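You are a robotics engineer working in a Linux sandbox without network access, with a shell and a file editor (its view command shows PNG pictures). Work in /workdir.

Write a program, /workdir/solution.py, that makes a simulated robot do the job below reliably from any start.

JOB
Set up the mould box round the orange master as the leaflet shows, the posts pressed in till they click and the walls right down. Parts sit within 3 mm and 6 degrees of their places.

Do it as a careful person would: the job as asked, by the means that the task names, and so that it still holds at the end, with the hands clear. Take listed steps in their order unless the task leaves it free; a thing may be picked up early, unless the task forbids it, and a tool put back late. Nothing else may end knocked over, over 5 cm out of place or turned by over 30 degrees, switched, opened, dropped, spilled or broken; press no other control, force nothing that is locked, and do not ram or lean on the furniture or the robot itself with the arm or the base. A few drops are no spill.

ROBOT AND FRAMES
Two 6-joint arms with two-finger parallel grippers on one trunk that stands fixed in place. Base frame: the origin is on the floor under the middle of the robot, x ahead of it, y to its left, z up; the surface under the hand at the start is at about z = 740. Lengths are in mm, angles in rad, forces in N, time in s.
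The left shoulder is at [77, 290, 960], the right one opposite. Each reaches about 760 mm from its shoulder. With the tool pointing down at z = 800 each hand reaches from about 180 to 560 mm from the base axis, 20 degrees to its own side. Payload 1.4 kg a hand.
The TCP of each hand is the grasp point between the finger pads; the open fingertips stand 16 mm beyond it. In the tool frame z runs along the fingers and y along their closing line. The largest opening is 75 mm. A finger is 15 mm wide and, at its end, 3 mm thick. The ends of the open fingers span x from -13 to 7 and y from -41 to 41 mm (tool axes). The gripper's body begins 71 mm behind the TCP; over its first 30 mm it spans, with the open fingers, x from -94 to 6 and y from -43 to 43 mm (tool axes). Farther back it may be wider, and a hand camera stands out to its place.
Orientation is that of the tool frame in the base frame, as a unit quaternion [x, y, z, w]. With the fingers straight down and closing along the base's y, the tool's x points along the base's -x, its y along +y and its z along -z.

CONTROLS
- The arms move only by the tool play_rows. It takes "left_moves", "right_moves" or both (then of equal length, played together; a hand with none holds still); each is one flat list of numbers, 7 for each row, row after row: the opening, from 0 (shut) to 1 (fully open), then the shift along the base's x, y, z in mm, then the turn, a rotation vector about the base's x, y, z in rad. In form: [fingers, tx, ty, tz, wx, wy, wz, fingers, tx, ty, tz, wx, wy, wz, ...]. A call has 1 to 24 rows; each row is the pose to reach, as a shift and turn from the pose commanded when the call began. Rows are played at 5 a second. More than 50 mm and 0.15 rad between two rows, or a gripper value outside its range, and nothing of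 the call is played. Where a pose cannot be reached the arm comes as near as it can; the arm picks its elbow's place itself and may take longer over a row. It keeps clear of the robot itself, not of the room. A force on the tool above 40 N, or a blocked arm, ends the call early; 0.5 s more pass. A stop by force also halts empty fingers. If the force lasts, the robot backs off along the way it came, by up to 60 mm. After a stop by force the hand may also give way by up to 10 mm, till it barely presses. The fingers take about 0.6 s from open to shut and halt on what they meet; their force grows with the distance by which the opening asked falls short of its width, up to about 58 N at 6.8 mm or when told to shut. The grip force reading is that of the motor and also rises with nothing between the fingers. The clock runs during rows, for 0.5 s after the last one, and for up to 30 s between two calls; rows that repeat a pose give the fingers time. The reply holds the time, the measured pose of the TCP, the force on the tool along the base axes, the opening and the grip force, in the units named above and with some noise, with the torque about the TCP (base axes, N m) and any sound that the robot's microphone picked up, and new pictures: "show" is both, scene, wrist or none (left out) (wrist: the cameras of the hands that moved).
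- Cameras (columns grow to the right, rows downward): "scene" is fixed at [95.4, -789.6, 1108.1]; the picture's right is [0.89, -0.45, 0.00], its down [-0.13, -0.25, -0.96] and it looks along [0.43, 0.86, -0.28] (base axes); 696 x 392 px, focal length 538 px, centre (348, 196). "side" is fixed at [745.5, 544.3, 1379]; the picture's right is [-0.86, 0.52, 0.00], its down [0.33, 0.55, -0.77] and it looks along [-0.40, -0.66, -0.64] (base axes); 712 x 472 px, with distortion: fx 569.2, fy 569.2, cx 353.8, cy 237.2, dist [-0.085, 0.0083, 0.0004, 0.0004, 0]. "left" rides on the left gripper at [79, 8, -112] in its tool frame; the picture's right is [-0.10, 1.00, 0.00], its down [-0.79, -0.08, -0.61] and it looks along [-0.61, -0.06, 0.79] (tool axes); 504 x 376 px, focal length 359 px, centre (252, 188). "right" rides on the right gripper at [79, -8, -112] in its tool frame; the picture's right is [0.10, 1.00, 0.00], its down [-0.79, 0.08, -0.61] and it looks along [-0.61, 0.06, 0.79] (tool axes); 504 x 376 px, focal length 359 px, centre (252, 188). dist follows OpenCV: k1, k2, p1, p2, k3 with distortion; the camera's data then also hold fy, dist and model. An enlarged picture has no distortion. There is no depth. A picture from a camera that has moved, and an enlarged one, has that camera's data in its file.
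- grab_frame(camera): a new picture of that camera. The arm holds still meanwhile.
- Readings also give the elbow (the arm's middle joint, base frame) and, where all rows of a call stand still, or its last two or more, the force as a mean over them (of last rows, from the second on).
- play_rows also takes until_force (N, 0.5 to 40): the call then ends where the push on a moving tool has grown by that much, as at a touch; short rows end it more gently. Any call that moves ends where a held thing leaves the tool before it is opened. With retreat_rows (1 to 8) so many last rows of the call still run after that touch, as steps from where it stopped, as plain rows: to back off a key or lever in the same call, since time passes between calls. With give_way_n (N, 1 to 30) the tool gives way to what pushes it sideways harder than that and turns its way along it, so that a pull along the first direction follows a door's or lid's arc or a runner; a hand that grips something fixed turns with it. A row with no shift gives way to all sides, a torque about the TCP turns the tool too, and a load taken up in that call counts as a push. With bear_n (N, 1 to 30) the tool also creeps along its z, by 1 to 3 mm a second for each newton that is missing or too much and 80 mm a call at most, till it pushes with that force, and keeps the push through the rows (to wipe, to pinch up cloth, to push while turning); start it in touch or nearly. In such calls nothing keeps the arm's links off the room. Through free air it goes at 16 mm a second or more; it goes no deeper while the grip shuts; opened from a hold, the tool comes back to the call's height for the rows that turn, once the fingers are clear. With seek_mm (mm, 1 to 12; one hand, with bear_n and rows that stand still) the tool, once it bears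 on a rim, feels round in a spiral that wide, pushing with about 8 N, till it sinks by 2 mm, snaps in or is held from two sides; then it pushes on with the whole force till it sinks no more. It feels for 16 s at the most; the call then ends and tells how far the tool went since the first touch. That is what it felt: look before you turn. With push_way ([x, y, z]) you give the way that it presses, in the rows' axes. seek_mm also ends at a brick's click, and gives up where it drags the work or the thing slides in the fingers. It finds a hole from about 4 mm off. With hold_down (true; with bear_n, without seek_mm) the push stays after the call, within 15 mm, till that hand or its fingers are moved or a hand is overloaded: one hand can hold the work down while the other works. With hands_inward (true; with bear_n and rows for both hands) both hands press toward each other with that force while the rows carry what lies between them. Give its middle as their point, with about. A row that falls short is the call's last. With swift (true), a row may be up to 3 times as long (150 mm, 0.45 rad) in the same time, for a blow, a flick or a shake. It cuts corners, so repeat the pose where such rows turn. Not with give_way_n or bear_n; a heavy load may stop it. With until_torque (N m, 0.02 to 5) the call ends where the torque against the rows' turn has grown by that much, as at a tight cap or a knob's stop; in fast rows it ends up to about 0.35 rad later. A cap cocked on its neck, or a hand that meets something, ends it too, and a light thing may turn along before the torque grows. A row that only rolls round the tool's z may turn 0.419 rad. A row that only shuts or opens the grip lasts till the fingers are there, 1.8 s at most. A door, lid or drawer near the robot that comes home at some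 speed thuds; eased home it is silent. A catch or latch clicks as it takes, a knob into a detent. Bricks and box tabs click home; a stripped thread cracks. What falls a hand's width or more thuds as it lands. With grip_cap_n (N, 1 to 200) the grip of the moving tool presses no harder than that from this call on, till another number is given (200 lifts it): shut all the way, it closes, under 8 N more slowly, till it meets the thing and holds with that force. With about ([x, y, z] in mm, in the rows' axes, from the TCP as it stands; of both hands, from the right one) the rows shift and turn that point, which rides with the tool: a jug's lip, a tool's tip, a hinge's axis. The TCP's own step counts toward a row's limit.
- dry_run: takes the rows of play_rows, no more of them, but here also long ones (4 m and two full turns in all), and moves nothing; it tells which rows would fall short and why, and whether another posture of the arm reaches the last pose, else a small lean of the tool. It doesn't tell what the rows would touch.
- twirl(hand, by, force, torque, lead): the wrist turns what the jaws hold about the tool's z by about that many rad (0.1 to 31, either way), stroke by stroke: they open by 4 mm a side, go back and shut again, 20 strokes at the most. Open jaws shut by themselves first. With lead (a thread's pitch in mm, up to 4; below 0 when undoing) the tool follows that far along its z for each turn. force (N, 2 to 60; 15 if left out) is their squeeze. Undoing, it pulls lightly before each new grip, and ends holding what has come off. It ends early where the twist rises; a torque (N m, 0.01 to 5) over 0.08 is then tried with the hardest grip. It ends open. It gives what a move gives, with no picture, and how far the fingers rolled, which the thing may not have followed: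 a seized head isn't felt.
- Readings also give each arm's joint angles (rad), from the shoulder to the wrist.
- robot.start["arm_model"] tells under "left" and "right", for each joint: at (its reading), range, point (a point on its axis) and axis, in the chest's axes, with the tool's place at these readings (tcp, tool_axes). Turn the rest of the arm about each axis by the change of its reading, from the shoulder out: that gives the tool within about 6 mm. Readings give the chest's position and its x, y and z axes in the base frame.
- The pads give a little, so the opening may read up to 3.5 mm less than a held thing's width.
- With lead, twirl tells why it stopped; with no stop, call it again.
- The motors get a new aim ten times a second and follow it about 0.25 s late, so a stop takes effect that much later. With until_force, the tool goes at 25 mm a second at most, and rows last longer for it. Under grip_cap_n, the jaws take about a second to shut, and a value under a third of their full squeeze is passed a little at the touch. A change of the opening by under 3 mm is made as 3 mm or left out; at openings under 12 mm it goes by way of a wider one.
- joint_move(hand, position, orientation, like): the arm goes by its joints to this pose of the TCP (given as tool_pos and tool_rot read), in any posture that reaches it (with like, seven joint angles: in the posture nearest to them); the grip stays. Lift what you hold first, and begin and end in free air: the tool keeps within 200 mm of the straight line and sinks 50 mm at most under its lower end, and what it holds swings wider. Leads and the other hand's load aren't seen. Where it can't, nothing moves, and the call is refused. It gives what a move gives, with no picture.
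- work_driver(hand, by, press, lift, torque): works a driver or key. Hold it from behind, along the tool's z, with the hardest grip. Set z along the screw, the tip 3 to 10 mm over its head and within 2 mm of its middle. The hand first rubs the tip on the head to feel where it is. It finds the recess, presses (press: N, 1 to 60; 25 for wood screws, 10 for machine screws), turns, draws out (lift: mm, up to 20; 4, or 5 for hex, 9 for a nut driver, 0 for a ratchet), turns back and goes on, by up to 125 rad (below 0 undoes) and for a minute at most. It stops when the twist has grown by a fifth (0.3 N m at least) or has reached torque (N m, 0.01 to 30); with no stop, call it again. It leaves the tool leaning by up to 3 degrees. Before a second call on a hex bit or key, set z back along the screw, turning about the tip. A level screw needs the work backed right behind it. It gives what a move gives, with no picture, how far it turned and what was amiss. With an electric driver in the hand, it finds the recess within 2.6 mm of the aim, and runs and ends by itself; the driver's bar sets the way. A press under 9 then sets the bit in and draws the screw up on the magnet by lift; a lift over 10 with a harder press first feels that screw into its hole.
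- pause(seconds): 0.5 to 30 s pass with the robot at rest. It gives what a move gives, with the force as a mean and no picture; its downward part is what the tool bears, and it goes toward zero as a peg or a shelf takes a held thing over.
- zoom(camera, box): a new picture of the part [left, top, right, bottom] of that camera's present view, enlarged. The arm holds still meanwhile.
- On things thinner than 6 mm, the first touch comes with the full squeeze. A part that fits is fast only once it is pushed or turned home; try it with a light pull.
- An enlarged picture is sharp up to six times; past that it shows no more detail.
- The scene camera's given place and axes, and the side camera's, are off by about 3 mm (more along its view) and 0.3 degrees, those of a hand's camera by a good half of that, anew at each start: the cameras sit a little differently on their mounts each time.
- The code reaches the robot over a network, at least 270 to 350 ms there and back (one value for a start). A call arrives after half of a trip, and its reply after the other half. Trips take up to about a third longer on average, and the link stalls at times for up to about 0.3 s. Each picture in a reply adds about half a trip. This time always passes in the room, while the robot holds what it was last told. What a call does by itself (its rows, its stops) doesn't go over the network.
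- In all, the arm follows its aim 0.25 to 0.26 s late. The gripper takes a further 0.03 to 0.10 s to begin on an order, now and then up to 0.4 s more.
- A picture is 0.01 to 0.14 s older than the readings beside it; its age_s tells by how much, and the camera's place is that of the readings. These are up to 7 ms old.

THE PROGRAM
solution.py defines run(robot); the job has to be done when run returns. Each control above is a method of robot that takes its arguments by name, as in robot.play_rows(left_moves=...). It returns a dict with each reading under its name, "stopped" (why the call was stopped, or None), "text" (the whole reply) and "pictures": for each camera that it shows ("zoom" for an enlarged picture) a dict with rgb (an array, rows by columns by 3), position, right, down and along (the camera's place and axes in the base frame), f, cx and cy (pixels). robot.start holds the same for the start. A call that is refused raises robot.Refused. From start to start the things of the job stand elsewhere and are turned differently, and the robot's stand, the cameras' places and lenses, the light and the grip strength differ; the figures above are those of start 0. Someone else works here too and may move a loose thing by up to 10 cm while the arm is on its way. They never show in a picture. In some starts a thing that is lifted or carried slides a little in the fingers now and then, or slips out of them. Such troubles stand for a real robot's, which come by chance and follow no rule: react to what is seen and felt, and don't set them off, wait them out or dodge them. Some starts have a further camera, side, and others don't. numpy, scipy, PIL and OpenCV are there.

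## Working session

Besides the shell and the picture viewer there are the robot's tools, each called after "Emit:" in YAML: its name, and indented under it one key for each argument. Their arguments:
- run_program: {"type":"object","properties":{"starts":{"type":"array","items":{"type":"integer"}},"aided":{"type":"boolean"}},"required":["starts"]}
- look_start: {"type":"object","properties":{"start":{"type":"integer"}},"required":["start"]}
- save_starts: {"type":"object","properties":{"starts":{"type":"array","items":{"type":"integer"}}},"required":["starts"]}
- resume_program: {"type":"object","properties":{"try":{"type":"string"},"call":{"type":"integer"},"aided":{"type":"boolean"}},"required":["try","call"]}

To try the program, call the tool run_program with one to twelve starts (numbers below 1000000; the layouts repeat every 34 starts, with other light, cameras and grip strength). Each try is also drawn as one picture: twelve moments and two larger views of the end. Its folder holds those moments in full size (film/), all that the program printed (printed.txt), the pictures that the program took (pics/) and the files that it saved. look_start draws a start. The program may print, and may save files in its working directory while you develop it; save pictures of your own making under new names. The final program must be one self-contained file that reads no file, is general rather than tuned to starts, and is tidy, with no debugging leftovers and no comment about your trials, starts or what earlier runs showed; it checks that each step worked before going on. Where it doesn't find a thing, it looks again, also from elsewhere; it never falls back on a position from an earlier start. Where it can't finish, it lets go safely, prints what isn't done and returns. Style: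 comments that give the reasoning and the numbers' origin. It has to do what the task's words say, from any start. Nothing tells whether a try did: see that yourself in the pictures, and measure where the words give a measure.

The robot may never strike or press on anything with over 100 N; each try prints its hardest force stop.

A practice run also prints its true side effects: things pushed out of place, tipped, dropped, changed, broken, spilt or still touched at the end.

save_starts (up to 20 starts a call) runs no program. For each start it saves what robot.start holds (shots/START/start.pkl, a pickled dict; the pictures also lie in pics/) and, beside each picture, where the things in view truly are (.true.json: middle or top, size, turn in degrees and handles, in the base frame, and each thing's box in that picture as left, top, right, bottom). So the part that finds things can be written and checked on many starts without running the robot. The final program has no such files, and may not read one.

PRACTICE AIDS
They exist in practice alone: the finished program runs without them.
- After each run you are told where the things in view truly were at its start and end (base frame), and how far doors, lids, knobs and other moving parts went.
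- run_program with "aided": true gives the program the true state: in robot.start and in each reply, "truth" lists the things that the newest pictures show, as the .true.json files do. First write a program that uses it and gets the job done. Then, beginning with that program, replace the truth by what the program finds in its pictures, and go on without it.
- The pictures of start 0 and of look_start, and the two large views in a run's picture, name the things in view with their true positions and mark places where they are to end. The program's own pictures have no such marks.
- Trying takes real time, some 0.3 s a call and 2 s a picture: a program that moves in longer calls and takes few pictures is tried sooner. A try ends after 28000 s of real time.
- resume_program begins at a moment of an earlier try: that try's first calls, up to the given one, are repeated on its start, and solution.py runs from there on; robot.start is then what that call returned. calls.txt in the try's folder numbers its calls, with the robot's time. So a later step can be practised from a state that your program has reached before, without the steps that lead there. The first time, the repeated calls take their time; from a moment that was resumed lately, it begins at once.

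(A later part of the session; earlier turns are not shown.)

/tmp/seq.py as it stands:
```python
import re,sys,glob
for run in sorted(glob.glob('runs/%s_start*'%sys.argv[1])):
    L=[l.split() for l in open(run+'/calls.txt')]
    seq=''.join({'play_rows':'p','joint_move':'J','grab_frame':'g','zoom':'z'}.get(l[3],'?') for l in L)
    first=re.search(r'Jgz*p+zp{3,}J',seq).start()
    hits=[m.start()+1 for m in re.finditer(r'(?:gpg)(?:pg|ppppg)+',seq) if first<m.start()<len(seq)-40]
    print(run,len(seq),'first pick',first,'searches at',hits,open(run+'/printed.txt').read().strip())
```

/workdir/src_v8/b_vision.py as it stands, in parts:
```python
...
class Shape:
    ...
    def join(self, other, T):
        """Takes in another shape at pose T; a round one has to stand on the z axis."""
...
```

Emit:
run_program:
  starts: [182,183,184,185,186,187,188,189,190,191,192,193]

```text
start 182: the program ran to its end; ended at 1323 s after 736 calls; force stops 0; side effects: none; picture: runs/026_start182/film.png
truly, at the start (base frame, mm): mould base plate middle [461.0, -16.0, 752.0], turned 170.0 degrees; fluted master model middle [690.0, 116.0, 756.0], turned -43.0 degrees; long white wall middle [456.0, -181.0, 774.0], turned -109.0 degrees; notched blue wall middle [502.0, -196.0, 774.0], turned -109.0 degrees; long white wall middle [547.0, -212.0, 774.0], turned -109.0 degrees; notched blue wall middle [593.0, -227.0, 774.0], turned -109.0 degrees; yellow bridge bar middle [734.0, -240.0, 749.0], turned -126.0 degrees; red pouring funnel middle [418.0, 129.0, 763.0], turned -168.0 degrees; slotted corner post middle [397.0, 275.0, 750.0], turned 34.0 degrees; slotted corner post middle [527.0, 132.0, 783.0], turned -96.0 degrees; slotted corner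 post middle [504.0, 329.0, 750.0], turned 84.0 degrees; slotted corner post middle [578.0, 126.0, 783.0], turned -96.0 degrees; wall holder middle [525.0, -204.0, 750.0], turned -109.0 degrees; small orange stud middle [491.0, -378.0, 760.0], turned -90.0 degrees; small orange stud middle [533.0, -378.0, 760.0], turned -90.0 degrees; large teal stud middle [491.0, -420.0, 760.0], turned -90.0 degrees
truly, at the end (base frame, mm): mould base plate middle [461.0, -16.0, 752.0], turned 170.0 degrees; fluted master model middle [461.0, -16.0, 772.0], turned 8.0 degrees; long white wall middle [454.0, -57.0, 782.0], turned 170.0 degrees; notched blue wall middle [407.0, -7.0, 782.0], turned -100.0 degrees; long white wall middle [468.0, 25.0, 782.0], turned 170.0 degrees; notched blue wall middle [515.0, -26.0, 782.0], turned -100.0 degrees; yellow bridge bar middle [460.0, -16.0, 805.0], turned 170.0 degrees; red pouring funnel middle [460.0, -15.0, 822.0], turned -155.0 degrees; slotted corner post middle [414.0, 35.0, 780.0], turned -10.0 degrees; slotted corner post middle [522.0, 16.0, 780.0], turned -100.0 degrees; slotted corner post middle [399.0, -48.0, 780.0], turned 170.0 degrees; slotted corner post middle [508.0, -67.0, 780.0], turned -100.0 degrees; large teal stud middle [491.0, -420.0, 760.0], turned -90.0 degrees; small orange stud middle [491.0, -462.0, 760.0], turned -90.0 degrees; small orange stud middle [491.0, -378.0, 760.0], turned -90.0 degrees; stud holder middle [512.0, -420.0, 749.0], turned -90.0 degrees
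The mould box is set up.

start 183: the program ran to its end; ended at 1401 s after 781 calls; force stops 0; side effects: none; picture: runs/026_start183/film.png
truly, at the start (base frame, mm): mould base plate middle [560.0, -39.0, 752.0], turned 72.0 degrees; fluted master model middle [354.0, -134.0, 756.0], turned 123.0 degrees; long white wall middle [473.0, -235.0, 774.0], turned -110.0 degrees; notched blue wall middle [518.0, -251.0, 774.0], turned -110.0 degrees; long white wall middle [563.0, -268.0, 774.0], turned -110.0 degrees; notched blue wall middle [609.0, -284.0, 774.0], turned -110.0 degrees; yellow bridge bar middle [480.0, 293.0, 749.0], turned 90.0 degrees; red pouring funnel middle [552.0, 347.0, 763.0], turned 102.0 degrees; slotted corner post middle [409.0, 231.0, 750.0], turned -16.0 degrees; slotted corner post middle [350.0, 132.0, 750.0], turned -117.0 degrees; slotted corner post middle [496.0, 159.0, 783.0], turned -90.0 degrees; slotted corner post middle [496.0, 107.0, 783.0], turned -90.0 degrees; large teal stud middle [441.0, -470.0, 760.0], turned -90.0 degrees; small orange stud middle [441.0, -428.0, 760.0], turned -90.0 degrees; small orange stud middle [441.0, -512.0, 760.0], turned -90.0 degrees; stud holder middle [462.0, -470.0, 749.0], turned -90.0 degrees
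truly, at the end (base frame, mm): mould base plate middle [560.0, -39.0, 752.0], turned 72.0 degrees; fluted master model middle [560.0, -39.0, 772.0], turned 90.0 degrees; long white wall middle [520.0, -25.0, 782.0], turned -108.0 degrees; notched blue wall middle [543.0, -91.0, 782.0], turned 162.0 degrees; long white wall middle [600.0, -52.0, 782.0], turned -108.0 degrees; notched blue wall middle [577.0, 14.0, 782.0], turned 162.0 degrees; yellow bridge bar middle [559.0, -38.0, 805.0], turned 72.0 degrees; red pouring funnel middle [559.0, -38.0, 822.0], turned 69.0 degrees; slotted corner post middle [503.0, -78.0, 780.0], turned 162.0 degrees; slotted corner post middle [537.0, 26.0, 780.0], turned 162.0 degrees; slotted corner post middle [583.0, -104.0, 780.0], turned -108.0 degrees; slotted corner post middle [617.0, 0.0, 780.0], turned -109.0 degrees; small orange stud middle [441.0, -428.0, 760.0], turned -90.0 degrees; large teal stud middle [441.0, -470.0, 760.0], turned -90.0 degrees; small orange stud middle [441.0, -512.0, 760.0], turned -90.0 degrees; stud holder middle [462.0, -470.0, 749.0], turned -90.0 degrees
The mould box is set up.

start 184: the program ran to its end; ended at 1267 s after 733 calls; force stops 0; side effects: none; picture: runs/026_start184/film.png
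truly, at the start (base frame, mm): mould base plate middle [390.0, 48.0, 752.0], turned -165.0 degrees; fluted master model middle [562.0, 92.0, 756.0], turned 113.0 degrees; long white wall middle [341.0, -140.0, 774.0], turned -112.0 degrees; notched blue wall middle [386.0, -158.0, 774.0], turned -112.0 degrees; long white wall middle [431.0, -176.0, 774.0], turned -112.0 degrees; notched blue wall middle [475.0, -194.0, 774.0], turned -112.0 degrees; yellow bridge bar middle [625.0, 165.0, 749.0], turned -93.0 degrees; red pouring funnel middle [534.0, 435.0, 763.0], turned 62.0 degrees; slotted corner post middle [357.0, 296.0, 750.0], turned 53.0 degrees; slotted corner post middle [335.0, 229.0, 750.0], turned -156.0 degrees; slotted corner post middle [478.0, 319.0, 750.0], turned 176.0 degrees; slotted corner post middle [478.0, 214.0, 783.0], turned -90.0 degrees; post holder middle [452.0, 240.0, 750.0], turned -90.0 degrees; small orange stud middle [441.0, -412.0, 760.0], turned -90.0 degrees; large teal stud middle [441.0, -370.0, 760.0], turned -90.0 degrees; small orange stud middle [441.0, -328.0, 760.0], turned -90.0 degrees
truly, at the end (base frame, mm): mould base plate middle [390.0, 48.0, 752.0], turned -165.0 degrees; fluted master model middle [390.0, 49.0, 772.0], turned 158.0 degrees; long white wall middle [400.0, 7.0, 782.0], turned -165.0 degrees; notched blue wall middle [336.0, 35.0, 782.0], turned -75.0 degrees; long white wall middle [379.0, 89.0, 782.0], turned -165.0 degrees; notched blue wall middle [443.0, 63.0, 782.0], turned -75.0 degrees; yellow bridge bar middle [388.0, 49.0, 805.0], turned 15.0 degrees; red pouring funnel middle [389.0, 49.0, 822.0], turned 31.0 degrees; slotted corner post middle [326.0, 75.0, 780.0], turned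 105.0 degrees; slotted corner post middle [432.0, 103.0, 780.0], turned 105.0 degrees; slotted corner post middle [347.0, -6.0, 780.0], turned 105.0 degrees; slotted corner post middle [454.0, 22.0, 780.0], turned -165.0 degrees; small orange stud middle [441.0, -412.0, 760.0], turned -90.0 degrees; large teal stud middle [441.0, -370.0, 760.0], turned -90.0 degrees; small orange stud middle [441.0, -328.0, 760.0], turned -90.0 degrees; large teal stud middle [483.0, -412.0, 760.0], turned -90.0 degrees
The mould box is set up.

start 185: the program ran to its end; ended at 1267 s after 717 calls; force stops 0; side effects: none; picture: runs/026_start185/film.png
truly, at the start (base frame, mm): mould base plate middle [366.0, 9.0, 752.0], turned 176.0 degrees; fluted master model middle [594.0, 1.0, 756.0], turned -83.0 degrees; long white wall middle [380.0, -183.0, 774.0], turned -119.0 degrees; notched blue wall middle [422.0, -206.0, 774.0], turned -119.0 degrees; long white wall middle [464.0, -229.0, 774.0], turned -119.0 degrees; notched blue wall middle [506.0, -252.0, 774.0], turned -119.0 degrees; yellow bridge bar middle [613.0, -125.0, 749.0], turned -112.0 degrees; red pouring funnel middle [708.0, 290.0, 763.0], turned 158.0 degrees; slotted corner post middle [343.0, 234.0, 750.0], turned -13.0 degrees; slotted corner post middle [371.0, 189.0, 750.0], turned 177.0 degrees; slotted corner post middle [486.0, 185.0, 783.0], turned -104.0 degrees; slotted corner post middle [473.0, 134.0, 783.0], turned -104.0 degrees; post holder middle [454.0, 166.0, 750.0], turned -104.0 degrees; wall holder middle [443.0, -218.0, 750.0], turned -119.0 degrees; small orange stud middle [441.0, -378.0, 760.0], turned -90.0 degrees; funnel holder middle [566.0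, 255.0, 752.0], turned -90.0 degrees
truly, at the end (base frame, mm): mould base plate middle [366.0, 9.0, 752.0], turned 176.0 degrees; fluted master model middle [366.0, 9.0, 772.0], turned -102.0 degrees; long white wall middle [369.0, 51.0, 782.0], turned 176.0 degrees; notched blue wall middle [421.0, 6.0, 782.0], turned -94.0 degrees; long white wall middle [363.0, -33.0, 782.0], turned 176.0 degrees; notched blue wall middle [311.0, 13.0, 782.0], turned -94.0 degrees; yellow bridge bar middle [366.0, 10.0, 805.0], turned 176.0 degrees; red pouring funnel middle [366.0, 10.0, 822.0], turned 143.0 degrees; slotted corner post middle [314.0, 55.0, 780.0], turned 86.0 degrees; slotted corner post middle [309.0, -29.0, 780.0], turned 177.0 degrees; slotted corner post middle [418.0, -37.0, 780.0], turned -94.0 degrees; slotted corner post middle [424.0, 47.0, 780.0], turned -94.0 degrees; large teal stud middle [441.0, -420.0, 760.0], turned -90.0 degrees; small orange stud middle [441.0, -462.0, 760.0], turned -90.0 degrees; small orange stud middle [441.0, -378.0, 760.0], turned -90.0 degrees; stud holder middle [462.0, -420.0, 749.0], turned -90.0 degrees
The mould box is set up.

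start 186: the program ran to its end; ended at 1396 s after 801 calls; force stops 0; side effects: none; picture: runs/026_start186/film.png
truly, at the start (base frame, mm): mould base plate middle [491.0, 58.0, 752.0], turned -114.0 degrees; fluted master model middle [341.0, -16.0, 756.0], turned -70.0 degrees; long white wall middle [389.0, -128.0, 774.0], turned -100.0 degrees; notched blue wall middle [436.0, -136.0, 774.0], turned -100.0 degrees; long white wall middle [483.0, -144.0, 774.0], turned -100.0 degrees; notched blue wall middle [530.0, -152.0, 774.0], turned -100.0 degrees; yellow bridge bar middle [650.0, 39.0, 749.0], turned 69.0 degrees; red pouring funnel middle [577.0, 397.0, 763.0], turned -67.0 degrees; slotted corner post middle [372.0, 302.0, 750.0], turned 41.0 degrees; slotted corner post middle [366.0, 258.0, 750.0], turned 160.0 degrees; slotted corner post middle [472.0, 346.0, 750.0], turned -79.0 degrees; slotted corner post middle [478.0, 211.0, 783.0], turned -95.0 degrees; post holder middle [454.0, 239.0, 750.0], turned -95.0 degrees; small orange stud middle [441.0, -412.0, 760.0], turned -90.0 degrees; large teal stud middle [441.0, -370.0, 760.0], turned -90.0 degrees; small orange stud middle [441.0, -328.0, 760.0], turned -90.0 degrees
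truly, at the end (base frame, mm): mould base plate middle [491.0, 58.0, 752.0], turned -114.0 degrees; fluted master model middle [490.0, 58.0, 772.0], turned -49.0 degrees; long white wall middle [529.0, 41.0, 782.0], turned -114.0 degrees; notched blue wall middle [513.0, 108.0, 782.0], turned -24.0 degrees; long white wall middle [452.0, 75.0, 782.0], turned -114.0 degrees; notched blue wall middle [468.0, 8.0, 782.0], turned 156.0 degrees; yellow bridge bar middle [490.0, 58.0, 805.0], turned 66.0 degrees; red pouring funnel middle [489.0, 58.0, 822.0], turned -121.0 degrees; slotted corner post middle [475.0, 125.0, 780.0], turned 66.0 degrees; slotted corner post middle [430.0, 25.0, 780.0], turned 156.0 degrees; slotted corner post middle [506.0, -10.0, 780.0], turned 66.0 degrees; slotted corner post middle [552.0, 91.0, 780.0], turned -114.0 degrees; small orange stud middle [441.0, -412.0, 760.0], turned -90.0 degrees; large teal stud middle [441.0, -370.0, 760.0], turned -90.0 degrees; small orange stud middle [441.0, -328.0, 760.0], turned -90.0 degrees; large teal stud middle [483.0, -412.0, 760.0], turned -90.0 degrees
The mould box is set up.

start 187: the program ran to its end; ended at 1902 s after 924 calls; force stops 0; side effects: none; picture: runs/026_start187/film.png
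truly, at the start (base frame, mm): mould base plate middle [506.0, 110.0, 752.0], turned 180.0 degrees; fluted master model middle [608.0, 243.0, 756.0], turned 160.0 degrees; long white wall middle [391.0, -45.0, 774.0], turned -110.0 degrees; notched blue wall middle [436.0, -62.0, 774.0], turned -110.0 degrees; long white wall middle [481.0, -79.0, 774.0], turned -110.0 degrees; notched blue wall middle [526.0, -95.0, 774.0], turned -110.0 degrees; yellow bridge bar middle [662.0, 43.0, 749.0], turned 82.0 degrees; red pouring funnel middle [687.0, 462.0, 763.0], turned 97.0 degrees; slotted corner post middle [417.0, 337.0, 750.0], turned 17.0 degrees; slotted corner post middle [385.0, 268.0, 750.0], turned 66.0 degrees; slotted corner post middle [495.0, 389.0, 750.0], turned 87.0 degrees; slotted corner post middle [528.0, 264.0, 783.0], turned -90.0 degrees; post holder middle [502.0, 290.0, 750.0], turned -90.0 degrees; wall holder middle [459.0, -70.0, 750.0], turned -110.0 degrees; funnel holder middle [616.0, 355.0, 752.0], turned -90.0 degrees; small orange stud middle [491.0, -278.0, 760.0], turned -90.0 degrees
truly, at the end (base frame, mm): mould base plate middle [506.0, 110.0, 752.0], turned 180.0 degrees; fluted master model middle [506.0, 110.0, 772.0], turned 160.0 degrees; long white wall middle [507.0, 152.0, 782.0], turned 0.0 degrees; notched blue wall middle [451.0, 111.0, 782.0], turned -90.0 degrees; long white wall middle [505.0, 68.0, 782.0], turned 179.0 degrees; notched blue wall middle [561.0, 110.0, 782.0], turned -91.0 degrees; yellow bridge bar middle [708.0, 55.0, 749.0], turned 64.0 degrees; red pouring funnel middle [687.0, 462.0, 763.0], turned 97.0 degrees; slotted corner post middle [451.0, 153.0, 780.0], turned 90.0 degrees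; slotted corner post middle [561.0, 152.0, 780.0], turned 180.0 degrees; slotted corner post middle [451.0, 69.0, 780.0], turned 180.0 degrees; slotted corner post middle [561.0, 68.0, 780.0], turned -90.0 degrees; small orange stud middle [491.0, -362.0, 760.0], turned -90.0 degrees; large teal stud middle [491.0, -320.0, 760.0], turned -90.0 degrees; large teal stud middle [533.0, -362.0, 760.0], turned -90.0 degrees; small orange stud middle [491.0, -278.0, 760.0], turned -90.0 degrees
Stopped: no way was found to move a bridge.
Not built in: 1 x bridge, 1 x funnel.

start 188: the program ran to its end; ended at 1238 s after 687 calls; force stops 0; side effects: none; picture: runs/026_start188/film.png
truly, at the start (base frame, mm): mould base plate middle [349.0, 4.0, 752.0], turned 3.0 degrees; fluted master model middle [436.0, 304.0, 756.0], turned 47.0 degrees; long white wall middle [467.0, -166.0, 774.0], turned -118.0 degrees; notched blue wall middle [510.0, -188.0, 774.0], turned -118.0 degrees; long white wall middle [552.0, -211.0, 774.0], turned -118.0 degrees; notched blue wall middle [595.0, -233.0, 774.0], turned -118.0 degrees; yellow bridge bar middle [581.0, 62.0, 749.0], turned -2.0 degrees; red pouring funnel middle [612.0, 137.0, 763.0], turned -86.0 degrees; slotted corner post middle [329.0, 183.0, 750.0], turned -162.0 degrees; slotted corner post middle [358.0, 118.0, 750.0], turned -13.0 degrees; slotted corner post middle [478.0, 216.0, 783.0], turned -90.0 degrees; slotted corner post middle [478.0, 164.0, 783.0], turned -90.0 degrees; post holder middle [452.0, 190.0, 750.0], turned -90.0 degrees; small orange stud middle [441.0, -462.0, 760.0], turned -90.0 degrees; large teal stud middle [441.0, -420.0, 760.0], turned -90.0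 degrees; small orange stud middle [441.0, -378.0, 760.0], turned -90.0 degrees
truly, at the end (base frame, mm): mould base plate middle [349.0, 4.0, 752.0], turned 3.0 degrees; fluted master model middle [349.0, 5.0, 772.0], turned 49.0 degrees; long white wall middle [351.0, -38.0, 782.0], turned -177.0 degrees; notched blue wall middle [294.0, 1.0, 782.0], turned -87.0 degrees; long white wall middle [347.0, 46.0, 782.0], turned -177.0 degrees; notched blue wall middle [404.0, 7.0, 782.0], turned -87.0 degrees; yellow bridge bar middle [349.0, 5.0, 805.0], turned 3.0 degrees; red pouring funnel middle [348.0, 5.0, 822.0], turned -38.0 degrees; slotted corner post middle [402.0, 49.0, 780.0], turned -177.0 degrees; slotted corner post middle [406.0, -35.0, 780.0], turned 93.0 degrees; slotted corner post middle [297.0, -41.0, 780.0], turned 3.0 degrees; slotted corner post middle [292.0, 43.0, 780.0], turned -87.0 degrees; large teal stud middle [441.0, -420.0, 760.0], turned -90.0 degrees; small orange stud middle [441.0, -462.0, 760.0], turned -90.0 degrees; small orange stud middle [441.0, -378.0, 760.0], turned -90.0 degrees; stud holder middle [462.0, -420.0, 749.0], turned -90.0 degrees
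The mould box is set up.

start 189: the program ran to its end; ended at 1177 s after 647 calls; force stops 0; side effects: none; picture: runs/026_start189/film.png
truly, at the start (base frame, mm): mould base plate middle [369.0, -19.0, 752.0], turned 11.0 degrees; fluted master model middle [665.0, 190.0, 756.0], turned 57.0 degrees; long white wall middle [325.0, -269.0, 774.0], turned -62.0 degrees; notched blue wall middle [367.0, -246.0, 774.0], turned -62.0 degrees; long white wall middle [409.0, -223.0, 774.0], turned -62.0 degrees; notched blue wall middle [452.0, -200.0, 774.0], turned -62.0 degrees; yellow bridge bar middle [586.0, -103.0, 749.0], turned 98.0 degrees; red pouring funnel middle [647.0, 14.0, 763.0], turned -103.0 degrees; slotted corner post middle [348.0, 130.0, 750.0], turned -167.0 degrees; slotted corner post middle [437.0, 155.0, 783.0], turned -91.0 degrees; slotted corner post middle [490.0, 206.0, 783.0], turned -91.0 degrees; slotted corner post middle [489.0, 154.0, 783.0], turned -91.0 degrees; wall holder middle [388.0, -235.0, 750.0], turned -62.0 degrees; teal t-shirt middle [371.0, 689.0, 766.0], its own corners (two of the hem, then the upper outer ends) [[389.0, 681.0, 741.0], [355.0, 740.0, 741.0], [333.0, 776.0, 745.0], [437.0, 616.0, 741.0]], the middle of its top edge [371.0, 804.0, 741.0], 24% lying open; small orange stud middle [441.0, -428.0, 760.0], turned -90.0 degrees; small orange stud middle [483.0, -428.0, 760.0], turned -90.0 degrees
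truly, at the end (base frame, mm): mould base plate middle [369.0, -19.0, 752.0], turned 11.0 degrees; fluted master model middle [369.0, -19.0, 772.0], turned 37.0 degrees; long white wall middle [361.0, 22.0, 782.0], turned 11.0 degrees; notched blue wall middle [423.0, -8.0, 782.0], turned 101.0 degrees; long white wall middle [376.0, -60.0, 782.0], turned 11.0 degrees; notched blue wall middle [315.0, -28.0, 782.0], turned 101.0 degrees; yellow bridge bar middle [368.0, -18.0, 805.0], turned -169.0 degrees; red pouring funnel middle [368.0, -18.0, 822.0], turned -48.0 degrees; slotted corner post middle [323.0, -70.0, 780.0], turned 101.0 degrees; slotted corner post middle [415.0, 33.0, 780.0], turned -79.0 degrees; slotted corner post middle [307.0, 12.0, 780.0], turned 11.0 degrees; slotted corner post middle [431.0, -50.0, 780.0], turned -169.0 degrees; small orange stud middle [441.0, -428.0, 760.0], turned -90.0 degrees; large teal stud middle [441.0, -470.0, 760.0], turned -90.0 degrees; small orange stud middle [441.0, -512.0, 760.0], turned -90.0 degrees; stud holder middle [462.0, -470.0, 749.0], turned -90.0 degrees
The mould box is set up.

start 190: the program ran to its end; ended at 1256 s after 723 calls; force stops 0; side effects: none; picture: runs/026_start190/film.png
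truly, at the start (base frame, mm): mould base plate middle [469.0, 10.0, 752.0], turned -90.0 degrees; fluted master model middle [603.0, 4.0, 756.0], turned -88.0 degrees; long white wall middle [461.0, -222.0, 774.0], turned -86.0 degrees; notched blue wall middle [509.0, -219.0, 774.0], turned -86.0 degrees; long white wall middle [556.0, -216.0, 774.0], turned -86.0 degrees; notched blue wall middle [604.0, -213.0, 774.0], turned -86.0 degrees; yellow bridge bar middle [292.0, 18.0, 749.0], turned 21.0 degrees; red pouring funnel middle [454.0, 291.0, 763.0], turned 89.0 degrees; slotted corner post middle [351.0, 264.0, 750.0], turned 177.0 degrees; slotted corner post middle [333.0, 189.0, 750.0], turned 161.0 degrees; slotted corner post middle [480.0, 210.0, 783.0], turned -82.0 degrees; slotted corner post middle [487.0, 159.0, 783.0], turned -82.0 degrees; small orange stud middle [441.0, -462.0, 760.0], turned -90.0 degrees; large teal stud middle [441.0, -420.0, 760.0], turned -90.0 degrees; small orange stud middle [441.0, -378.0, 760.0], turned -90.0 degrees; large teal stud middle [483.0, -462.0, 760.0], turned -90.0 degrees
truly, at the end (base frame, mm): mould base plate middle [469.0, 10.0, 752.0], turned -90.0 degrees; fluted master model middle [469.0, 11.0, 772.0], turned -133.0 degrees; long white wall middle [511.0, 10.0, 782.0], turned -90.0 degrees; notched blue wall middle [468.0, 65.0, 782.0], turned -180.0 degrees; long white wall middle [427.0, 10.0, 782.0], turned -90.0 degrees; notched blue wall middle [468.0, -45.0, 782.0], turned -180.0 degrees; yellow bridge bar middle [468.0, 10.0, 805.0], turned 90.0 degrees; red pouring funnel middle [467.0, 10.0, 822.0], turned 29.0 degrees; slotted corner post middle [427.0, 65.0, 780.0], turned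 -180.0 degrees; slotted corner post middle [427.0, -45.0, 780.0], turned 180.0 degrees; slotted corner post middle [511.0, 65.0, 780.0], turned -180.0 degrees; slotted corner post middle [511.0, -45.0, 780.0], turned -90.0 degrees; small orange stud middle [441.0, -462.0, 760.0], turned -90.0 degrees; large teal stud middle [441.0, -420.0, 760.0], turned -90.0 degrees; small orange stud middle [441.0, -378.0, 760.0], turned -90.0 degrees; stud holder middle [462.0, -420.0, 749.0], turned -90.0 degrees
The mould box is set up.

start 191: the program ran to its end; ended at 1445 s after 750 calls; force stops 0; side effects: none; picture: runs/026_start191/film.png
truly, at the start (base frame, mm): mould base plate middle [392.0, 46.0, 752.0], turned -23.0 degrees; fluted master model middle [586.0, 53.0, 756.0], turned 145.0 degrees; long white wall middle [371.0, -195.0, 774.0], turned -65.0 degrees; notched blue wall middle [415.0, -174.0, 774.0], turned -65.0 degrees; long white wall middle [458.0, -154.0, 774.0], turned -65.0 degrees; notched blue wall middle [502.0, -134.0, 774.0], turned -65.0 degrees; yellow bridge bar middle [648.0, 217.0, 749.0], turned 75.0 degrees; red pouring funnel middle [289.0, 198.0, 763.0], turned 142.0 degrees; slotted corner post middle [393.0, 355.0, 750.0], turned 139.0 degrees; slotted corner post middle [432.0, 207.0, 783.0], turned -86.0 degrees; slotted corner post middle [449.0, 318.0, 750.0], turned -1.0 degrees; slotted corner post middle [484.0, 211.0, 783.0], turned -86.0 degrees; post holder middle [456.0, 235.0, 750.0], turned -86.0 degrees; wall holder middle [436.0, -164.0, 750.0], turned -65.0 degrees; funnel holder middle [566.0, 305.0, 752.0], turned -90.0 degrees; small orange stud middle [441.0, -328.0, 760.0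], turned -90.0 degrees
truly, at the end (base frame, mm): mould base plate middle [392.0, 46.0, 752.0], turned -23.0 degrees; fluted master model middle [392.0, 47.0, 772.0], turned 151.0 degrees; long white wall middle [409.0, 85.0, 782.0], turned -23.0 degrees; notched blue wall middle [342.0, 68.0, 782.0], turned 67.0 degrees; long white wall middle [375.0, 8.0, 782.0], turned -23.0 degrees; notched blue wall middle [443.0, 25.0, 782.0], turned 67.0 degrees; yellow bridge bar middle [391.0, 47.0, 805.0], turned -23.0 degrees; red pouring funnel middle [391.0, 47.0, 822.0], turned 13.0 degrees; slotted corner post middle [358.0, 107.0, 780.0], turned 67.0 degrees; slotted corner post middle [426.0, -14.0, 780.0], turned 67.0 degrees; slotted corner post middle [325.0, 29.0, 780.0], turned 67.0 degrees; slotted corner post middle [459.0, 63.0, 780.0], turned -113.0 degrees; small orange stud middle [441.0, -412.0, 760.0], turned -90.0 degrees; large teal stud middle [441.0, -370.0, 760.0], turned -90.0 degrees; small orange stud middle [441.0, -328.0, 760.0], turned -90.0 degrees; large teal stud middle [483.0, -412.0, 760.0], turned -90.0 degrees
The mould box is set up.

start 192: the program ran to its end; ended at 1219 s after 670 calls; force stops 0; side effects: none; picture: runs/026_start192/film.png
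truly, at the start (base frame, mm): mould base plate middle [479.0, 19.0, 752.0], turned -104.0 degrees; fluted master model middle [624.0, -27.0, 756.0], turned -173.0 degrees; long white wall middle [468.0, -157.0, 774.0], turned -101.0 degrees; notched blue wall middle [515.0, -166.0, 774.0], turned -101.0 degrees; long white wall middle [562.0, -175.0, 774.0], turned -101.0 degrees; notched blue wall middle [609.0, -184.0, 774.0], turned -101.0 degrees; yellow bridge bar middle [643.0, 134.0, 749.0], turned 85.0 degrees; red pouring funnel middle [263.0, 165.0, 763.0], turned -13.0 degrees; slotted corner post middle [360.0, 264.0, 750.0], turned 101.0 degrees; slotted corner post middle [349.0, 95.0, 750.0], turned -113.0 degrees; slotted corner post middle [484.0, 258.0, 783.0], turned -84.0 degrees; slotted corner post middle [489.0, 207.0, 783.0], turned -84.0 degrees; small orange stud middle [441.0, -462.0, 760.0], turned -90.0 degrees; large teal stud middle [441.0, -420.0, 760.0], turned -90.0 degrees; small orange stud middle [441.0, -378.0, 760.0], turned -90.0 degrees; stud holder middle [462.0, -420.0, 749.0], turned -90.0 degrees
truly, at the end (base frame, mm): mould base plate middle [479.0, 19.0, 752.0], turned -104.0 degrees; fluted master model middle [478.0, 19.0, 772.0], turned 172.0 degrees; long white wall middle [438.0, 29.0, 782.0], turned -104.0 degrees; notched blue wall middle [464.0, -34.0, 782.0], turned 166.0 degrees; long white wall middle [519.0, 8.0, 782.0], turned -104.0 degrees; notched blue wall middle [492.0, 73.0, 782.0], turned 166.0 degrees; yellow bridge bar middle [478.0, 20.0, 805.0], turned 76.0 degrees; red pouring funnel middle [477.0, 20.0, 822.0], turned 46.0 degrees; slotted corner post middle [452.0, 83.0, 780.0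], turned 165.0 degrees; slotted corner post middle [424.0, -24.0, 780.0], turned 165.0 degrees; slotted corner post middle [533.0, 62.0, 780.0], turned -104.0 degrees; slotted corner post middle [506.0, -45.0, 780.0], turned -104.0 degrees; large teal stud middle [441.0, -420.0, 760.0], turned -90.0 degrees; small orange stud middle [441.0, -462.0, 760.0], turned -90.0 degrees; small orange stud middle [441.0, -378.0, 760.0], turned -90.0 degrees; stud holder middle [462.0, -420.0, 749.0], turned -90.0 degrees
The mould box is set up.

start 193: the program ran to its end; ended at 1275 s after 720 calls; force stops 0; side effects: none; picture: runs/026_start193/film.png
truly, at the start (base frame, mm): mould base plate middle [362.0, 40.0, 752.0], turned -172.0 degrees; fluted master model middle [620.0, 157.0, 756.0], turned -21.0 degrees; long white wall middle [440.0, -192.0, 774.0], turned -97.0 degrees; notched blue wall middle [488.0, -198.0, 774.0], turned -97.0 degrees; long white wall middle [536.0, -203.0, 774.0], turned -97.0 degrees; notched blue wall middle [583.0, -209.0, 774.0], turned -97.0 degrees; yellow bridge bar middle [548.0, -33.0, 749.0], turned -115.0 degrees; red pouring funnel middle [640.0, -1.0, 763.0], turned -170.0 degrees; slotted corner post middle [340.0, 207.0, 750.0], turned -54.0 degrees; slotted corner post middle [426.0, 164.0, 783.0], turned -90.0 degrees; slotted corner post middle [453.0, 307.0, 750.0], turned -39.0 degrees; slotted corner post middle [478.0, 164.0, 783.0], turned -90.0 degrees; small orange stud middle [441.0, -462.0, 760.0], turned -90.0 degrees; large teal stud middle [441.0, -420.0, 760.0], turned -90.0 degrees; small orange stud middle [441.0, -378.0, 760.0], turned -90.0 degrees; stud holder middle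 [462.0, -420.0, 749.0], turned -90.0 degrees
truly, at the end (base frame, mm): mould base plate middle [362.0, 40.0, 752.0], turned -172.0 degrees; fluted master model middle [361.0, 40.0, 772.0], turned 2.0 degrees; long white wall middle [367.0, -2.0, 782.0], turned -172.0 degrees; notched blue wall middle [307.0, 33.0, 782.0], turned -82.0 degrees; long white wall middle [356.0, 82.0, 782.0], turned -172.0 degrees; notched blue wall middle [416.0, 48.0, 782.0], turned -82.0 degrees; yellow bridge bar middle [361.0, 41.0, 805.0], turned -172.0 degrees; red pouring funnel middle [360.0, 41.0, 822.0], turned -101.0 degrees; slotted corner post middle [302.0, 74.0, 780.0], turned 98.0 degrees; slotted corner post middle [411.0, 89.0, 780.0], turned -172.0 degrees; slotted corner post middle [313.0, -9.0, 780.0], turned -82.0 degrees; slotted corner post middle [422.0, 6.0, 780.0], turned -172.0 degrees; small orange stud middle [441.0, -462.0, 760.0], turned -90.0 degrees; large teal stud middle [441.0, -420.0, 760.0], turned -90.0 degrees; small orange stud middle [441.0, -378.0, 760.0], turned -90.0 degrees; stud holder middle [462.0, -420.0, 749.0], turned -90.0 degrees
The mould box is set up.
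```

```bash
cd /workdir && python3 /tmp/seq.py 026; python3 - <<'E'
L=[l.split() for l in open('runs/026_start187/calls.txt')]
seq=''.join({'play_rows':'p','joint_move':'J','grab_frame':'g','zoom':'z'}.get(l[3],'?') for l in L)
for i in range(0,len(seq),100): print('  ',i+1,L[i][1],seq[i:i+100])
E
```

```text
runs/026_start182 736 first pick 195 searches at [589, 597, 612, 625, 650, 674, 681] The mould box is set up.
runs/026_start183 781 first pick 224 searches at [] The mould box is set up.
runs/026_start184 733 first pick 228 searches at [] The mould box is set up.
runs/026_start185 717 first pick 221 searches at [] The mould box is set up.
runs/026_start186 801 first pick 260 searches at [] The mould box is set up.
runs/026_start187 924 first pick 199 searches at [706, 731, 743, 768, 780, 792, 804, 816, 828, 840, 852, 864, 876] Stopped: no way was found to move a bridge.
Not built in: 1 x bridge, 1 x funnel.
runs/026_start188 687 first pick 206 searches at [579] The mould box is set up.
runs/026_start189 647 first pick 202 searches at [] The mould box is set up.
runs/026_start190 723 first pick 252 searches at [] The mould box is set up.
runs/026_start191 750 first pick 256 searches at [] The mould box is set up.
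runs/026_start192 670 first pick 211 searches at [] The mould box is set up.
runs/026_start193 720 first pick 243 searches at [] The mould box is set up.
   1 1.8 pJppJpgpgpgpgpgpgppgpgppgpgpgpgpgppgpgppgzpgzzpgzzzzzzzzzzzzzzzzpgzzzpgzpgzpgzpgzpgzzpgzzzzzpgzzzzzz
   101 191.5 zzzpgzzzzzzzpgzzpgzzpgzpgzzzppgzzpgzzzzzzzzpgzzpgzzzzzzpgzzzzzzzzpgzzzpgzzzppgzppgppgpgppgppgpgzpgpJ
   201 350.9 gzpzpppppJppgzpgzpppppgzppgzpppppppppJgzzzzpzpppppJpgzpgzppppgzppgzppgzpppgzppgzppppgzpppJgpzppppJpp
   301 536.3 gzpgzpgzppgzppppppppJgzzzpzppppJpgzpgzpppppgzppgzppppgzpppJgpzppppJpgzpgzppgzppppppppJgzzzpzppppppJp
   401 732.2 gzpgzpppppgzpgzppgzppppgzpppJgpzppgpppppppJgzzpzppppJpgzpgzpgzppgzpgzppppgzppJgzzzpzppppJpgzpgzppppp
   501 912.2 gzpgzpppgzppgzppppgzppJgzzzpzpppppJppgzpgzppppgzpppgzppgzpgzppppgzpppJgzzpzppppJpgzpgzpppgzppgzppppg
   601 1091.1 zppJgzpzppppJpgzpppgppppgpppzpppppppgppgppzpppppppgppJpgzpgzpgzpppgzppgzppppgzppJgzzpzpppppppJgzpgzp
   701 1328.5 gppppgpgpgpgpgppppgpgpgpgpgpppgpgpgpgpgpppgpgpgpgpgppppgpgpgpgpgpppgpgpgpgpgpppgpgpgpgpgpppgpgpgpgpg
   801 1584.5 pppgpgpgpgpgpppgpgpgpgpgpppgpgpgpgpgpppgpgpgpgpgpppgpgpgpgpgpppgpgpgpgpgpppgpgpgpgpgpppgpgpgpgpgpppg
   901 1838.8 pgpgpgpgpppgpgpgpgpgpppp
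```

View /workdir/runs/026_start187/film.png

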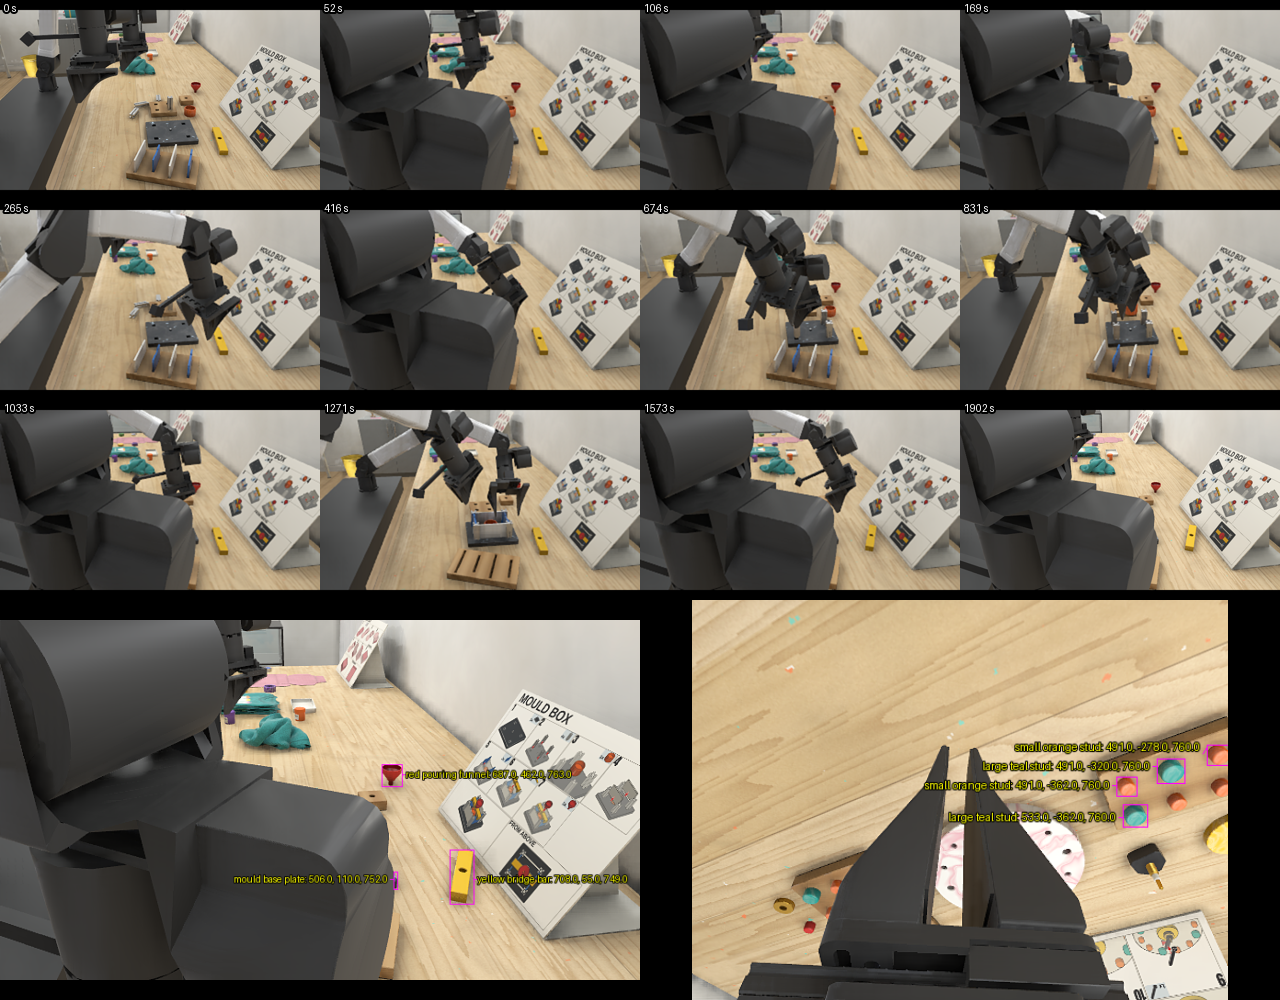

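```bash
cd /workdir && wc -l src/* && cat src/f_*.py
```

```text
   191 src/a_kin.py
   342 src/b_vision.py
   347 src/c_parts.py
   190 src/d_find.py
    53 src/dev_log.py
   319 src/e_plan.py
   287 src/f_arm.py
   444 src/g_scene.py
   514 src/h_job.py
  2687 total


# ---------------------------------------------------------------- moving an arm

class Trouble(Exception):
    """A move didn't go as planned; the job looks again and makes a new plan."""


class Moved(Trouble):
    """The things aren't as they were last seen, and have to be found anew."""


class Missing(Moved):
    """A part hasn't been found anywhere on the table."""


class Stopped(Trouble):
    """The robot ended a move early: by force, or to keep clear of itself."""


class Arm:
    """One arm. Its commands are kept as joint angles, since friction and give are the joints' own."""
    # Figures of this robot's joints. A sliding joint stops LAG short of its aim, give or take SCATTER.
    LAG = np.array([0.26, 0.78, 0.45, 0.36, 0.36, 0.32]) * DEG
    SCATTER = np.array([0.12, 0.25, 0.3, 0.2, 0.15, 0.15]) * DEG
    STIFFNESS = np.array([75, 75, 75, 11, 11, 11]) * 1000.0        # N mm per rad that the aim lies off
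    GAINS = np.array([-0.55, 0, -0.5, -0.9, -0.2, 0]) * DEG     # play and sag, see Kinematics.errors

    def __init__(self, robot, side):
        self.robot, self.side = robot, side
        self.motors = Kinematics(robot.start, side)                 # as the robot reckons
        self.true = Kinematics(robot.start, side, self.GAINS)       # with the errors that the pictures show
        self.solve = self.true.inverse
        self.held, self.in_hand, self.snapped = None, None, False
        self.shunned = []           # tool poses at which something has gone wrong
        self.far = 625.0            # nothing is mapped beyond this x: the leaflet may stand there, leaning back 1 in 2
        # Where it waits: beside the robot and high up, out of the other arm's way.
        outward = np.sign(self.true.origin[1])
        self.berth = self.solve(pose(rot_z(0.5 * outward) @ np.diag([-1.0, 1, -1]), [290, 440 * outward, 960]))[0][0]
        self.read(robot.start)
        self.aim, self.aim_known, self.opening = self.q, False, 75.0
        self.lens = View(robot.start["pictures"][side])
        read_tool = pose(Rotation.from_quat(robot.start[side + "_tool_rot"]).as_matrix(), robot.start[side + "_tool_pos"])
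        self.given_mount = self.mount = inv(read_tool) @ self.lens.pose

    def read(self, reply):
        self.q = np.array(reply[self.side + "_joint angles"])[Kinematics.USED]
        self.width = reply[self.side + "_gripper_width"]
        self.snapped |= "snap" in reply.get("text", "")

    @property
    def tool(self):
        return self.true.forward(self.q)

    @property
    def part(self):
        return self.tool @ self.in_hand

    def play(self, aims):
        """Plays joint aims, one a row; steps near a row's limits of 50 mm and 0.15 rad are split."""
        rows = []
        # The elbow may be led a little past its least bend, but no aim may lie outside a joint's range.
        low = self.motors.low.copy()
        low[2] = Kinematics.LEAST_BEND - np.arctan2(*Kinematics.FORE) + np.pi / 2 - 0.03
        aims = np.clip(aims, low + 0.005, self.motors.high - 0.005)
        for a, b in zip([self.aim, *aims], aims):
            shift, turn = gap(self.motors.forward(a), self.motors.forward(b))
            n = 1 + int(max(np.linalg.norm(shift) / 46, np.linalg.norm(turn) / 0.14))
            rows += list(np.linspace(a, b, n + 1)[1:])
        for first in range(0, len(rows), 24):
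            start, some = self.motors.forward(self.aim), rows[first:first + 24]
            moves = [float(v) for T in self.motors.chain(some)[0] for v in np.r_[self.opening / 75, np.r_[gap(start, T)]]]
            reply = self.robot.play_rows(**{self.side + "_moves": moves})
            self.read(reply)
            stopped = reply["stopped"] or "out of reach" in reply["text"] and "a row was out of reach"
            if stopped:
                # The robot has set its own aim near where the arm stands.
                self.aim, self.aim_known = self.q, False
            else:
                self.aim = some[-1]
            # The thinnest part reads 3.8 mm.
            if self.held and self.width < 2:
                thing = self.let_go()
                thing.astray = True
                raise Moved("the %s slipped out" % thing.kind.name)
            if stopped:
                raise Stopped("the %s arm stopped: %s" % (self.side, stopped))

    def let_go(self):
        """Leaves the held thing on the books where it is now."""
        thing, self.held.T, self.held = self.held, self.part, None
        return thing

    def take_aim(self):
        """In free air, before fine work: rows are relative to the robot's aim, which only joint_move sets outright.

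        The robot moves that aim itself at a stop, and by some millimetres at times on long ways.
        """
        T = self.motors.forward(self.aim)
        try:
            self.read(self.robot.joint_move(hand=self.side, position=T[:3, 3].tolist(),
                                            orientation=Rotation.from_matrix(T[:3, :3]).as_quat().tolist(),
                                            like=np.insert(self.aim, 2, 0).tolist()))
            self.aim_known = True
        except self.robot.Refused:
            pass

    def leaning(self, point, force):
        """How far the aims must lie beyond the joints for a point of the hand to bear down with this force.

        The robot calls an arm blocked if a joint lies 0.16 rad off its aim. A slanting push spares a slanting wrist.
        """
        forces = np.array([(x, y, -force) for x in range(-8, 9) for y in range(-8, 9)])
        leans = forces @ self.true.jacobian(self.q, point)[:3] / self.STIFFNESS
        return leans[np.argmin(np.hypot(*forces[:, :2].T) + 300 * np.maximum(np.abs(leans).max(1) - 0.125, 0))]

    def follow(self, path, step=40.0, lean=0.0):
        """Goes along joint angles (n, 6) at about `step` mm a row, each aim led by its joint's lag and by `lean`."""
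        path = np.vstack([self.q, path])
        tools = self.true.chain(path)[0]
        turns = np.linalg.norm(np.diff(path, axis=0), axis=1)
        way = np.r_[0, np.cumsum(np.maximum(np.linalg.norm(np.diff(tools[:, :3, 3], axis=0), axis=1), 300 * turns) + 1e-6)]
        n = int(np.ceil(way[-1] / step)) + 2
        # Three rows each to speed up and to slow down, so that the soft joints don't swing.
        speed = np.minimum(np.minimum(np.arange(n) + 1, n - np.arange(n)), 3.0)
        stops = np.r_[0, np.cumsum(speed)] * way[-1] / speed.sum()
        rows = np.stack([np.interp(stops, way, joint) for joint in path.T], 1)
        aims, lead, turned = [], np.zeros(6), rows[0]
        for row in rows[1:]:
            # A joint that has hardly anywhere to go is left sticking where it is.
            going = np.abs(row - turned) > 0.15 * DEG
            lead, turned = np.where(going, np.sign(row - turned) * self.LAG, lead), np.where(going, row, turned)
            aims.append(row + lead + lean)
        self.play(aims + aims[-1:] * 2)         # the arm needs 0.9 s to come to rest

    def line(self, start, end):
        """Joint angles along the straight way between two tool poses."""
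        return self.solve([between(start, end, s) for s in np.linspace(0, 1, 9)[1:]])[0]

    def straight(self, goal, step=20.0, lean=0.0):
        self.follow(self.line(self.tool, goal), step, lean)

    def rise(self, height, step=20.0):
        self.straight(shifted(self.tool, height * UP), step)

    def lowest(self, tools):
        """How high the hand and what it holds are at their lowest, less the rise of the robot's platform or of the leaflet."""
        points = np.vstack(hand_solids(self.opening) + ([apply(self.in_hand, self.held.kind.corners)] if self.held else []))
        world = points @ tools[:, :3, :3].transpose(0, 2, 1) + tools[:, None, :3, 3]
        x, z = world[:, :, 0], world[:, :, 2]
        return (z - np.clip(3.5 * (195 - x), 0, 70) - np.maximum(2 * (x - self.far) - 70, 0)).min(1)

    def lifted(self, q, height):
        """The same postures, raised as far as needed to clear a height; at full reach they come inward."""
        tools = self.true.chain(q)[0]
        for _ in range(3):
            tools[:, 2, 3] += np.maximum(height - self.lowest(self.true.chain(q)[0]), 0)
            q = self.solve(tools)[0]
        return q

    def above(self, tool, height):
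        """A tool pose, raised as far as needed to clear a height."""
        return self.true.forward(self.lifted(self.solve(tool)[0], height))

    def clear_of(self, height, step=12.0):
        """Straight up till the hand and what it holds are over a height."""
        self.straight(self.true.forward(self.lifted(self.q, height)), step)

    def travel(self, goal, height):
        """Up to a height that clears the things, across by the joints, and down to the goal."""
        if not self.aim_known:
            self.clear_of(height, 20)
            self.take_aim()
        across = self.lifted(np.linspace(*self.lifted(np.vstack([self.q, self.solve(goal)[0]]), height), 25), height)
        first, last = self.true.chain(across[[0, -1]])[0]
        self.follow(np.vstack([self.line(self.tool, first), across, self.line(last, goal)]))
        self.aim_known &= np.abs(self.aim - self.q).max() < 2.5 * DEG      # thrice the greatest lag

    def nudge(self, errors):
        """One small move that makes errors(q) least; a joint that moves lands a little off, so few are moved."""
        now = errors(self.q)
        slopes = np.stack([(errors(self.q + 1e-3 * e) - now) / 1e-3 for e in np.eye(6)], 1)
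        best, least = np.zeros(6), np.inf
        for moved in np.array(list(product((False, True), repeat=6))[1:]):
            A = slopes[:, moved]
            turn = np.linalg.solve(A.T @ A + np.eye(moved.sum()) / (6 * DEG) ** 2, -A.T @ now)
            cost = ((now + A @ turn) ** 2).sum() + ((A * self.SCATTER[moved]) ** 2).sum()
            if cost < least:
                best, least = np.zeros(6), cost
                best[moved] = turn
        aim = self.q + best + np.sign(best) * self.LAG
        # A joint that stuck though it was asked the same way before is asked a little harder.
        stuck = np.sign(best) * (self.aim - aim) > -0.1 * DEG
        self.play([np.where(stuck & (best != 0), self.aim + np.sign(best) * 0.15 * DEG, aim)] * 3)

    def settle(self, errors, tries):
        """Nudges till no error is over 1; tells whether that was reached."""
        for _ in range(tries):
            if np.abs(errors(self.q)).max() < 1:
                return True
            self.robot.note("nudge", errors(self.q))  #DEV
            self.nudge(errors)
        return np.abs(errors(self.q)).max() < 1

    def sunk(self, q, point, depth):
        """The joint angles at which the shoulder alone has lowered a point (tool axes) by `depth`."""
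        rate = self.true.jacobian(q, apply(self.true.forward(q), point))[2, 1]
        return q - np.eye(6)[1] * depth / rate

    def sink(self, point, depth):
        """Lowers by the shoulder alone: the other joints stick, so the way is an arc that is known exactly."""
        goal = self.aim.copy()
        goal[1] = self.sunk(self.q, point, depth)[1] + self.LAG[1]
        self.play([*np.linspace(self.aim, goal, 6)[1:], goal, goal])

    def relax(self):
        """Takes the aim back to where the arm stands, so that it won't jump when the fingers open."""
        self.play([*np.linspace(self.aim, self.q, 4)[1:], self.q])

    def grip(self, opening):
        self.opening = opening
        self.play([self.aim])

    def aimed(self, target, azimuth, slant, distance, roll=0.0):
        """Tool pose that shows the target clear of the fingers, in the middle of the picture's upper half."""
        ray = unit(self.mount[:3, :3] @ [0, -0.24, 1])
        R = rot_z(azimuth) @ rot([0, np.arcsin(-ray[0]) - slant * DEG, 0]) @ np.diag([-1.0, 1, -1]) @ rot(roll * DEG * ray)
        return pose(R, target - R @ (self.mount[:3, 3] + distance * ray))

    def facing(self, height, target, distance, turn=0.0, slant=0.0, roll=0.0):
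        """Tool pose within reach that shows the target, with the hand above a height (None if there is none).

        It looks `turn` degrees aside from the shoulder's line, from at least that distance and `slant` off the vertical.
        """
        azimuth = np.arctan2(*(target - self.true.origin)[1::-1]) + turn * DEG
        for steep, back in sorted(product(np.arange(slant, 70, 5), range(0, 200, 20)), key=lambda way: way[0] + way[1] / 5):
            T = self.aimed(target, azimuth, steep, distance + back, roll)
            if self.solve(T)[1][0] > 0.05 and self.lowest(T[None])[0] > height:
                return T
        return None

    def body(self, q):
        """Balls (middles, radii) that hold the arm and its hand in each of these postures."""
        tools, joints, _ = self.true.chain(q)
        links = np.concatenate([np.linspace(joints[:, k], joints[:, k + 1], 7) for k in (1, 2, 3)]).reshape(-1, 3)
        hand = np.vstack([apply(T, hand_points(75)[0][::25]) for T in tools])
        return np.vstack([links, hand]), np.r_[np.full(len(links), 60.0), np.full(len(hand), 12.0)]

    def sees(self, tools, points):
        """For each tool pose the share of the points that lie in the camera's picture; a grazing sight counts less."""
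        cameras = tools @ self.mount
        rays = points - cameras[:, None, :3, 3]
        steep = np.clip(-2 * unit(rays)[:, :, 2], 0, 1) ** 2
        return (self.lens.inside(self.lens.pixels(rays @ cameras[:, :3, :3]), 8) * steep).mean(1)

    def view(self, picture):
        """The picture, with the camera where it truly is."""
        view = View(picture)
        view.q = self.motors.inverse(view.pose @ inv(self.given_mount))[0][0]
        view.tool = self.true.forward(view.q)
        view.side = self.side  #DEV
        view.pose = view.tool @ self.mount
        # The fingers recede behind their pads, so a thin wall shows between them to its far end.
        view.covers = [(hand_shape(round(max(self.width + 1, 9))), view.tool, 0.0 if self.held else 1.5)]
        return view

    def picture(self):
        return self.view(self.robot.grab_frame(camera=self.side)["pictures"][self.side])

    def zoom(self, points, most=4.0):
        """An enlarged picture that holds the points, as far as the camera sees them."""
        self.lens.pose, size = self.tool @ self.mount, self.lens.size
        pixels = np.clip(self.lens.project(points), 0, size)
        share = np.clip(((np.ptp(pixels, axis=0) + 24) / size).max(), 1 / most, 1)
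        if share > 0.85:
            return self.picture()
        corner = np.clip((pixels.min(0) + pixels.max(0) - share * size) / 2, 0, (1 - share) * size)
        box = [int(v) for v in (*corner, *(corner + share * size))]
        return self.view(self.robot.zoom(camera=self.side, box=box)["pictures"]["zoom"])

    def find_mount(self, view):
        """The open fingers show how far the camera sits from its given place. Tells whether they did."""
        view.covers = []
        T, support = fit([(view, [])], finger_edges(), view.tool, (2, 2, 2, 0.15, 0.15, 0.15), 5, view.tool[:3, :3])
        if support > 0.6:
            self.mount = pose(None, -(inv(view.tool) @ T)[:3, 3]) @ self.mount
        return support > 0.6
```

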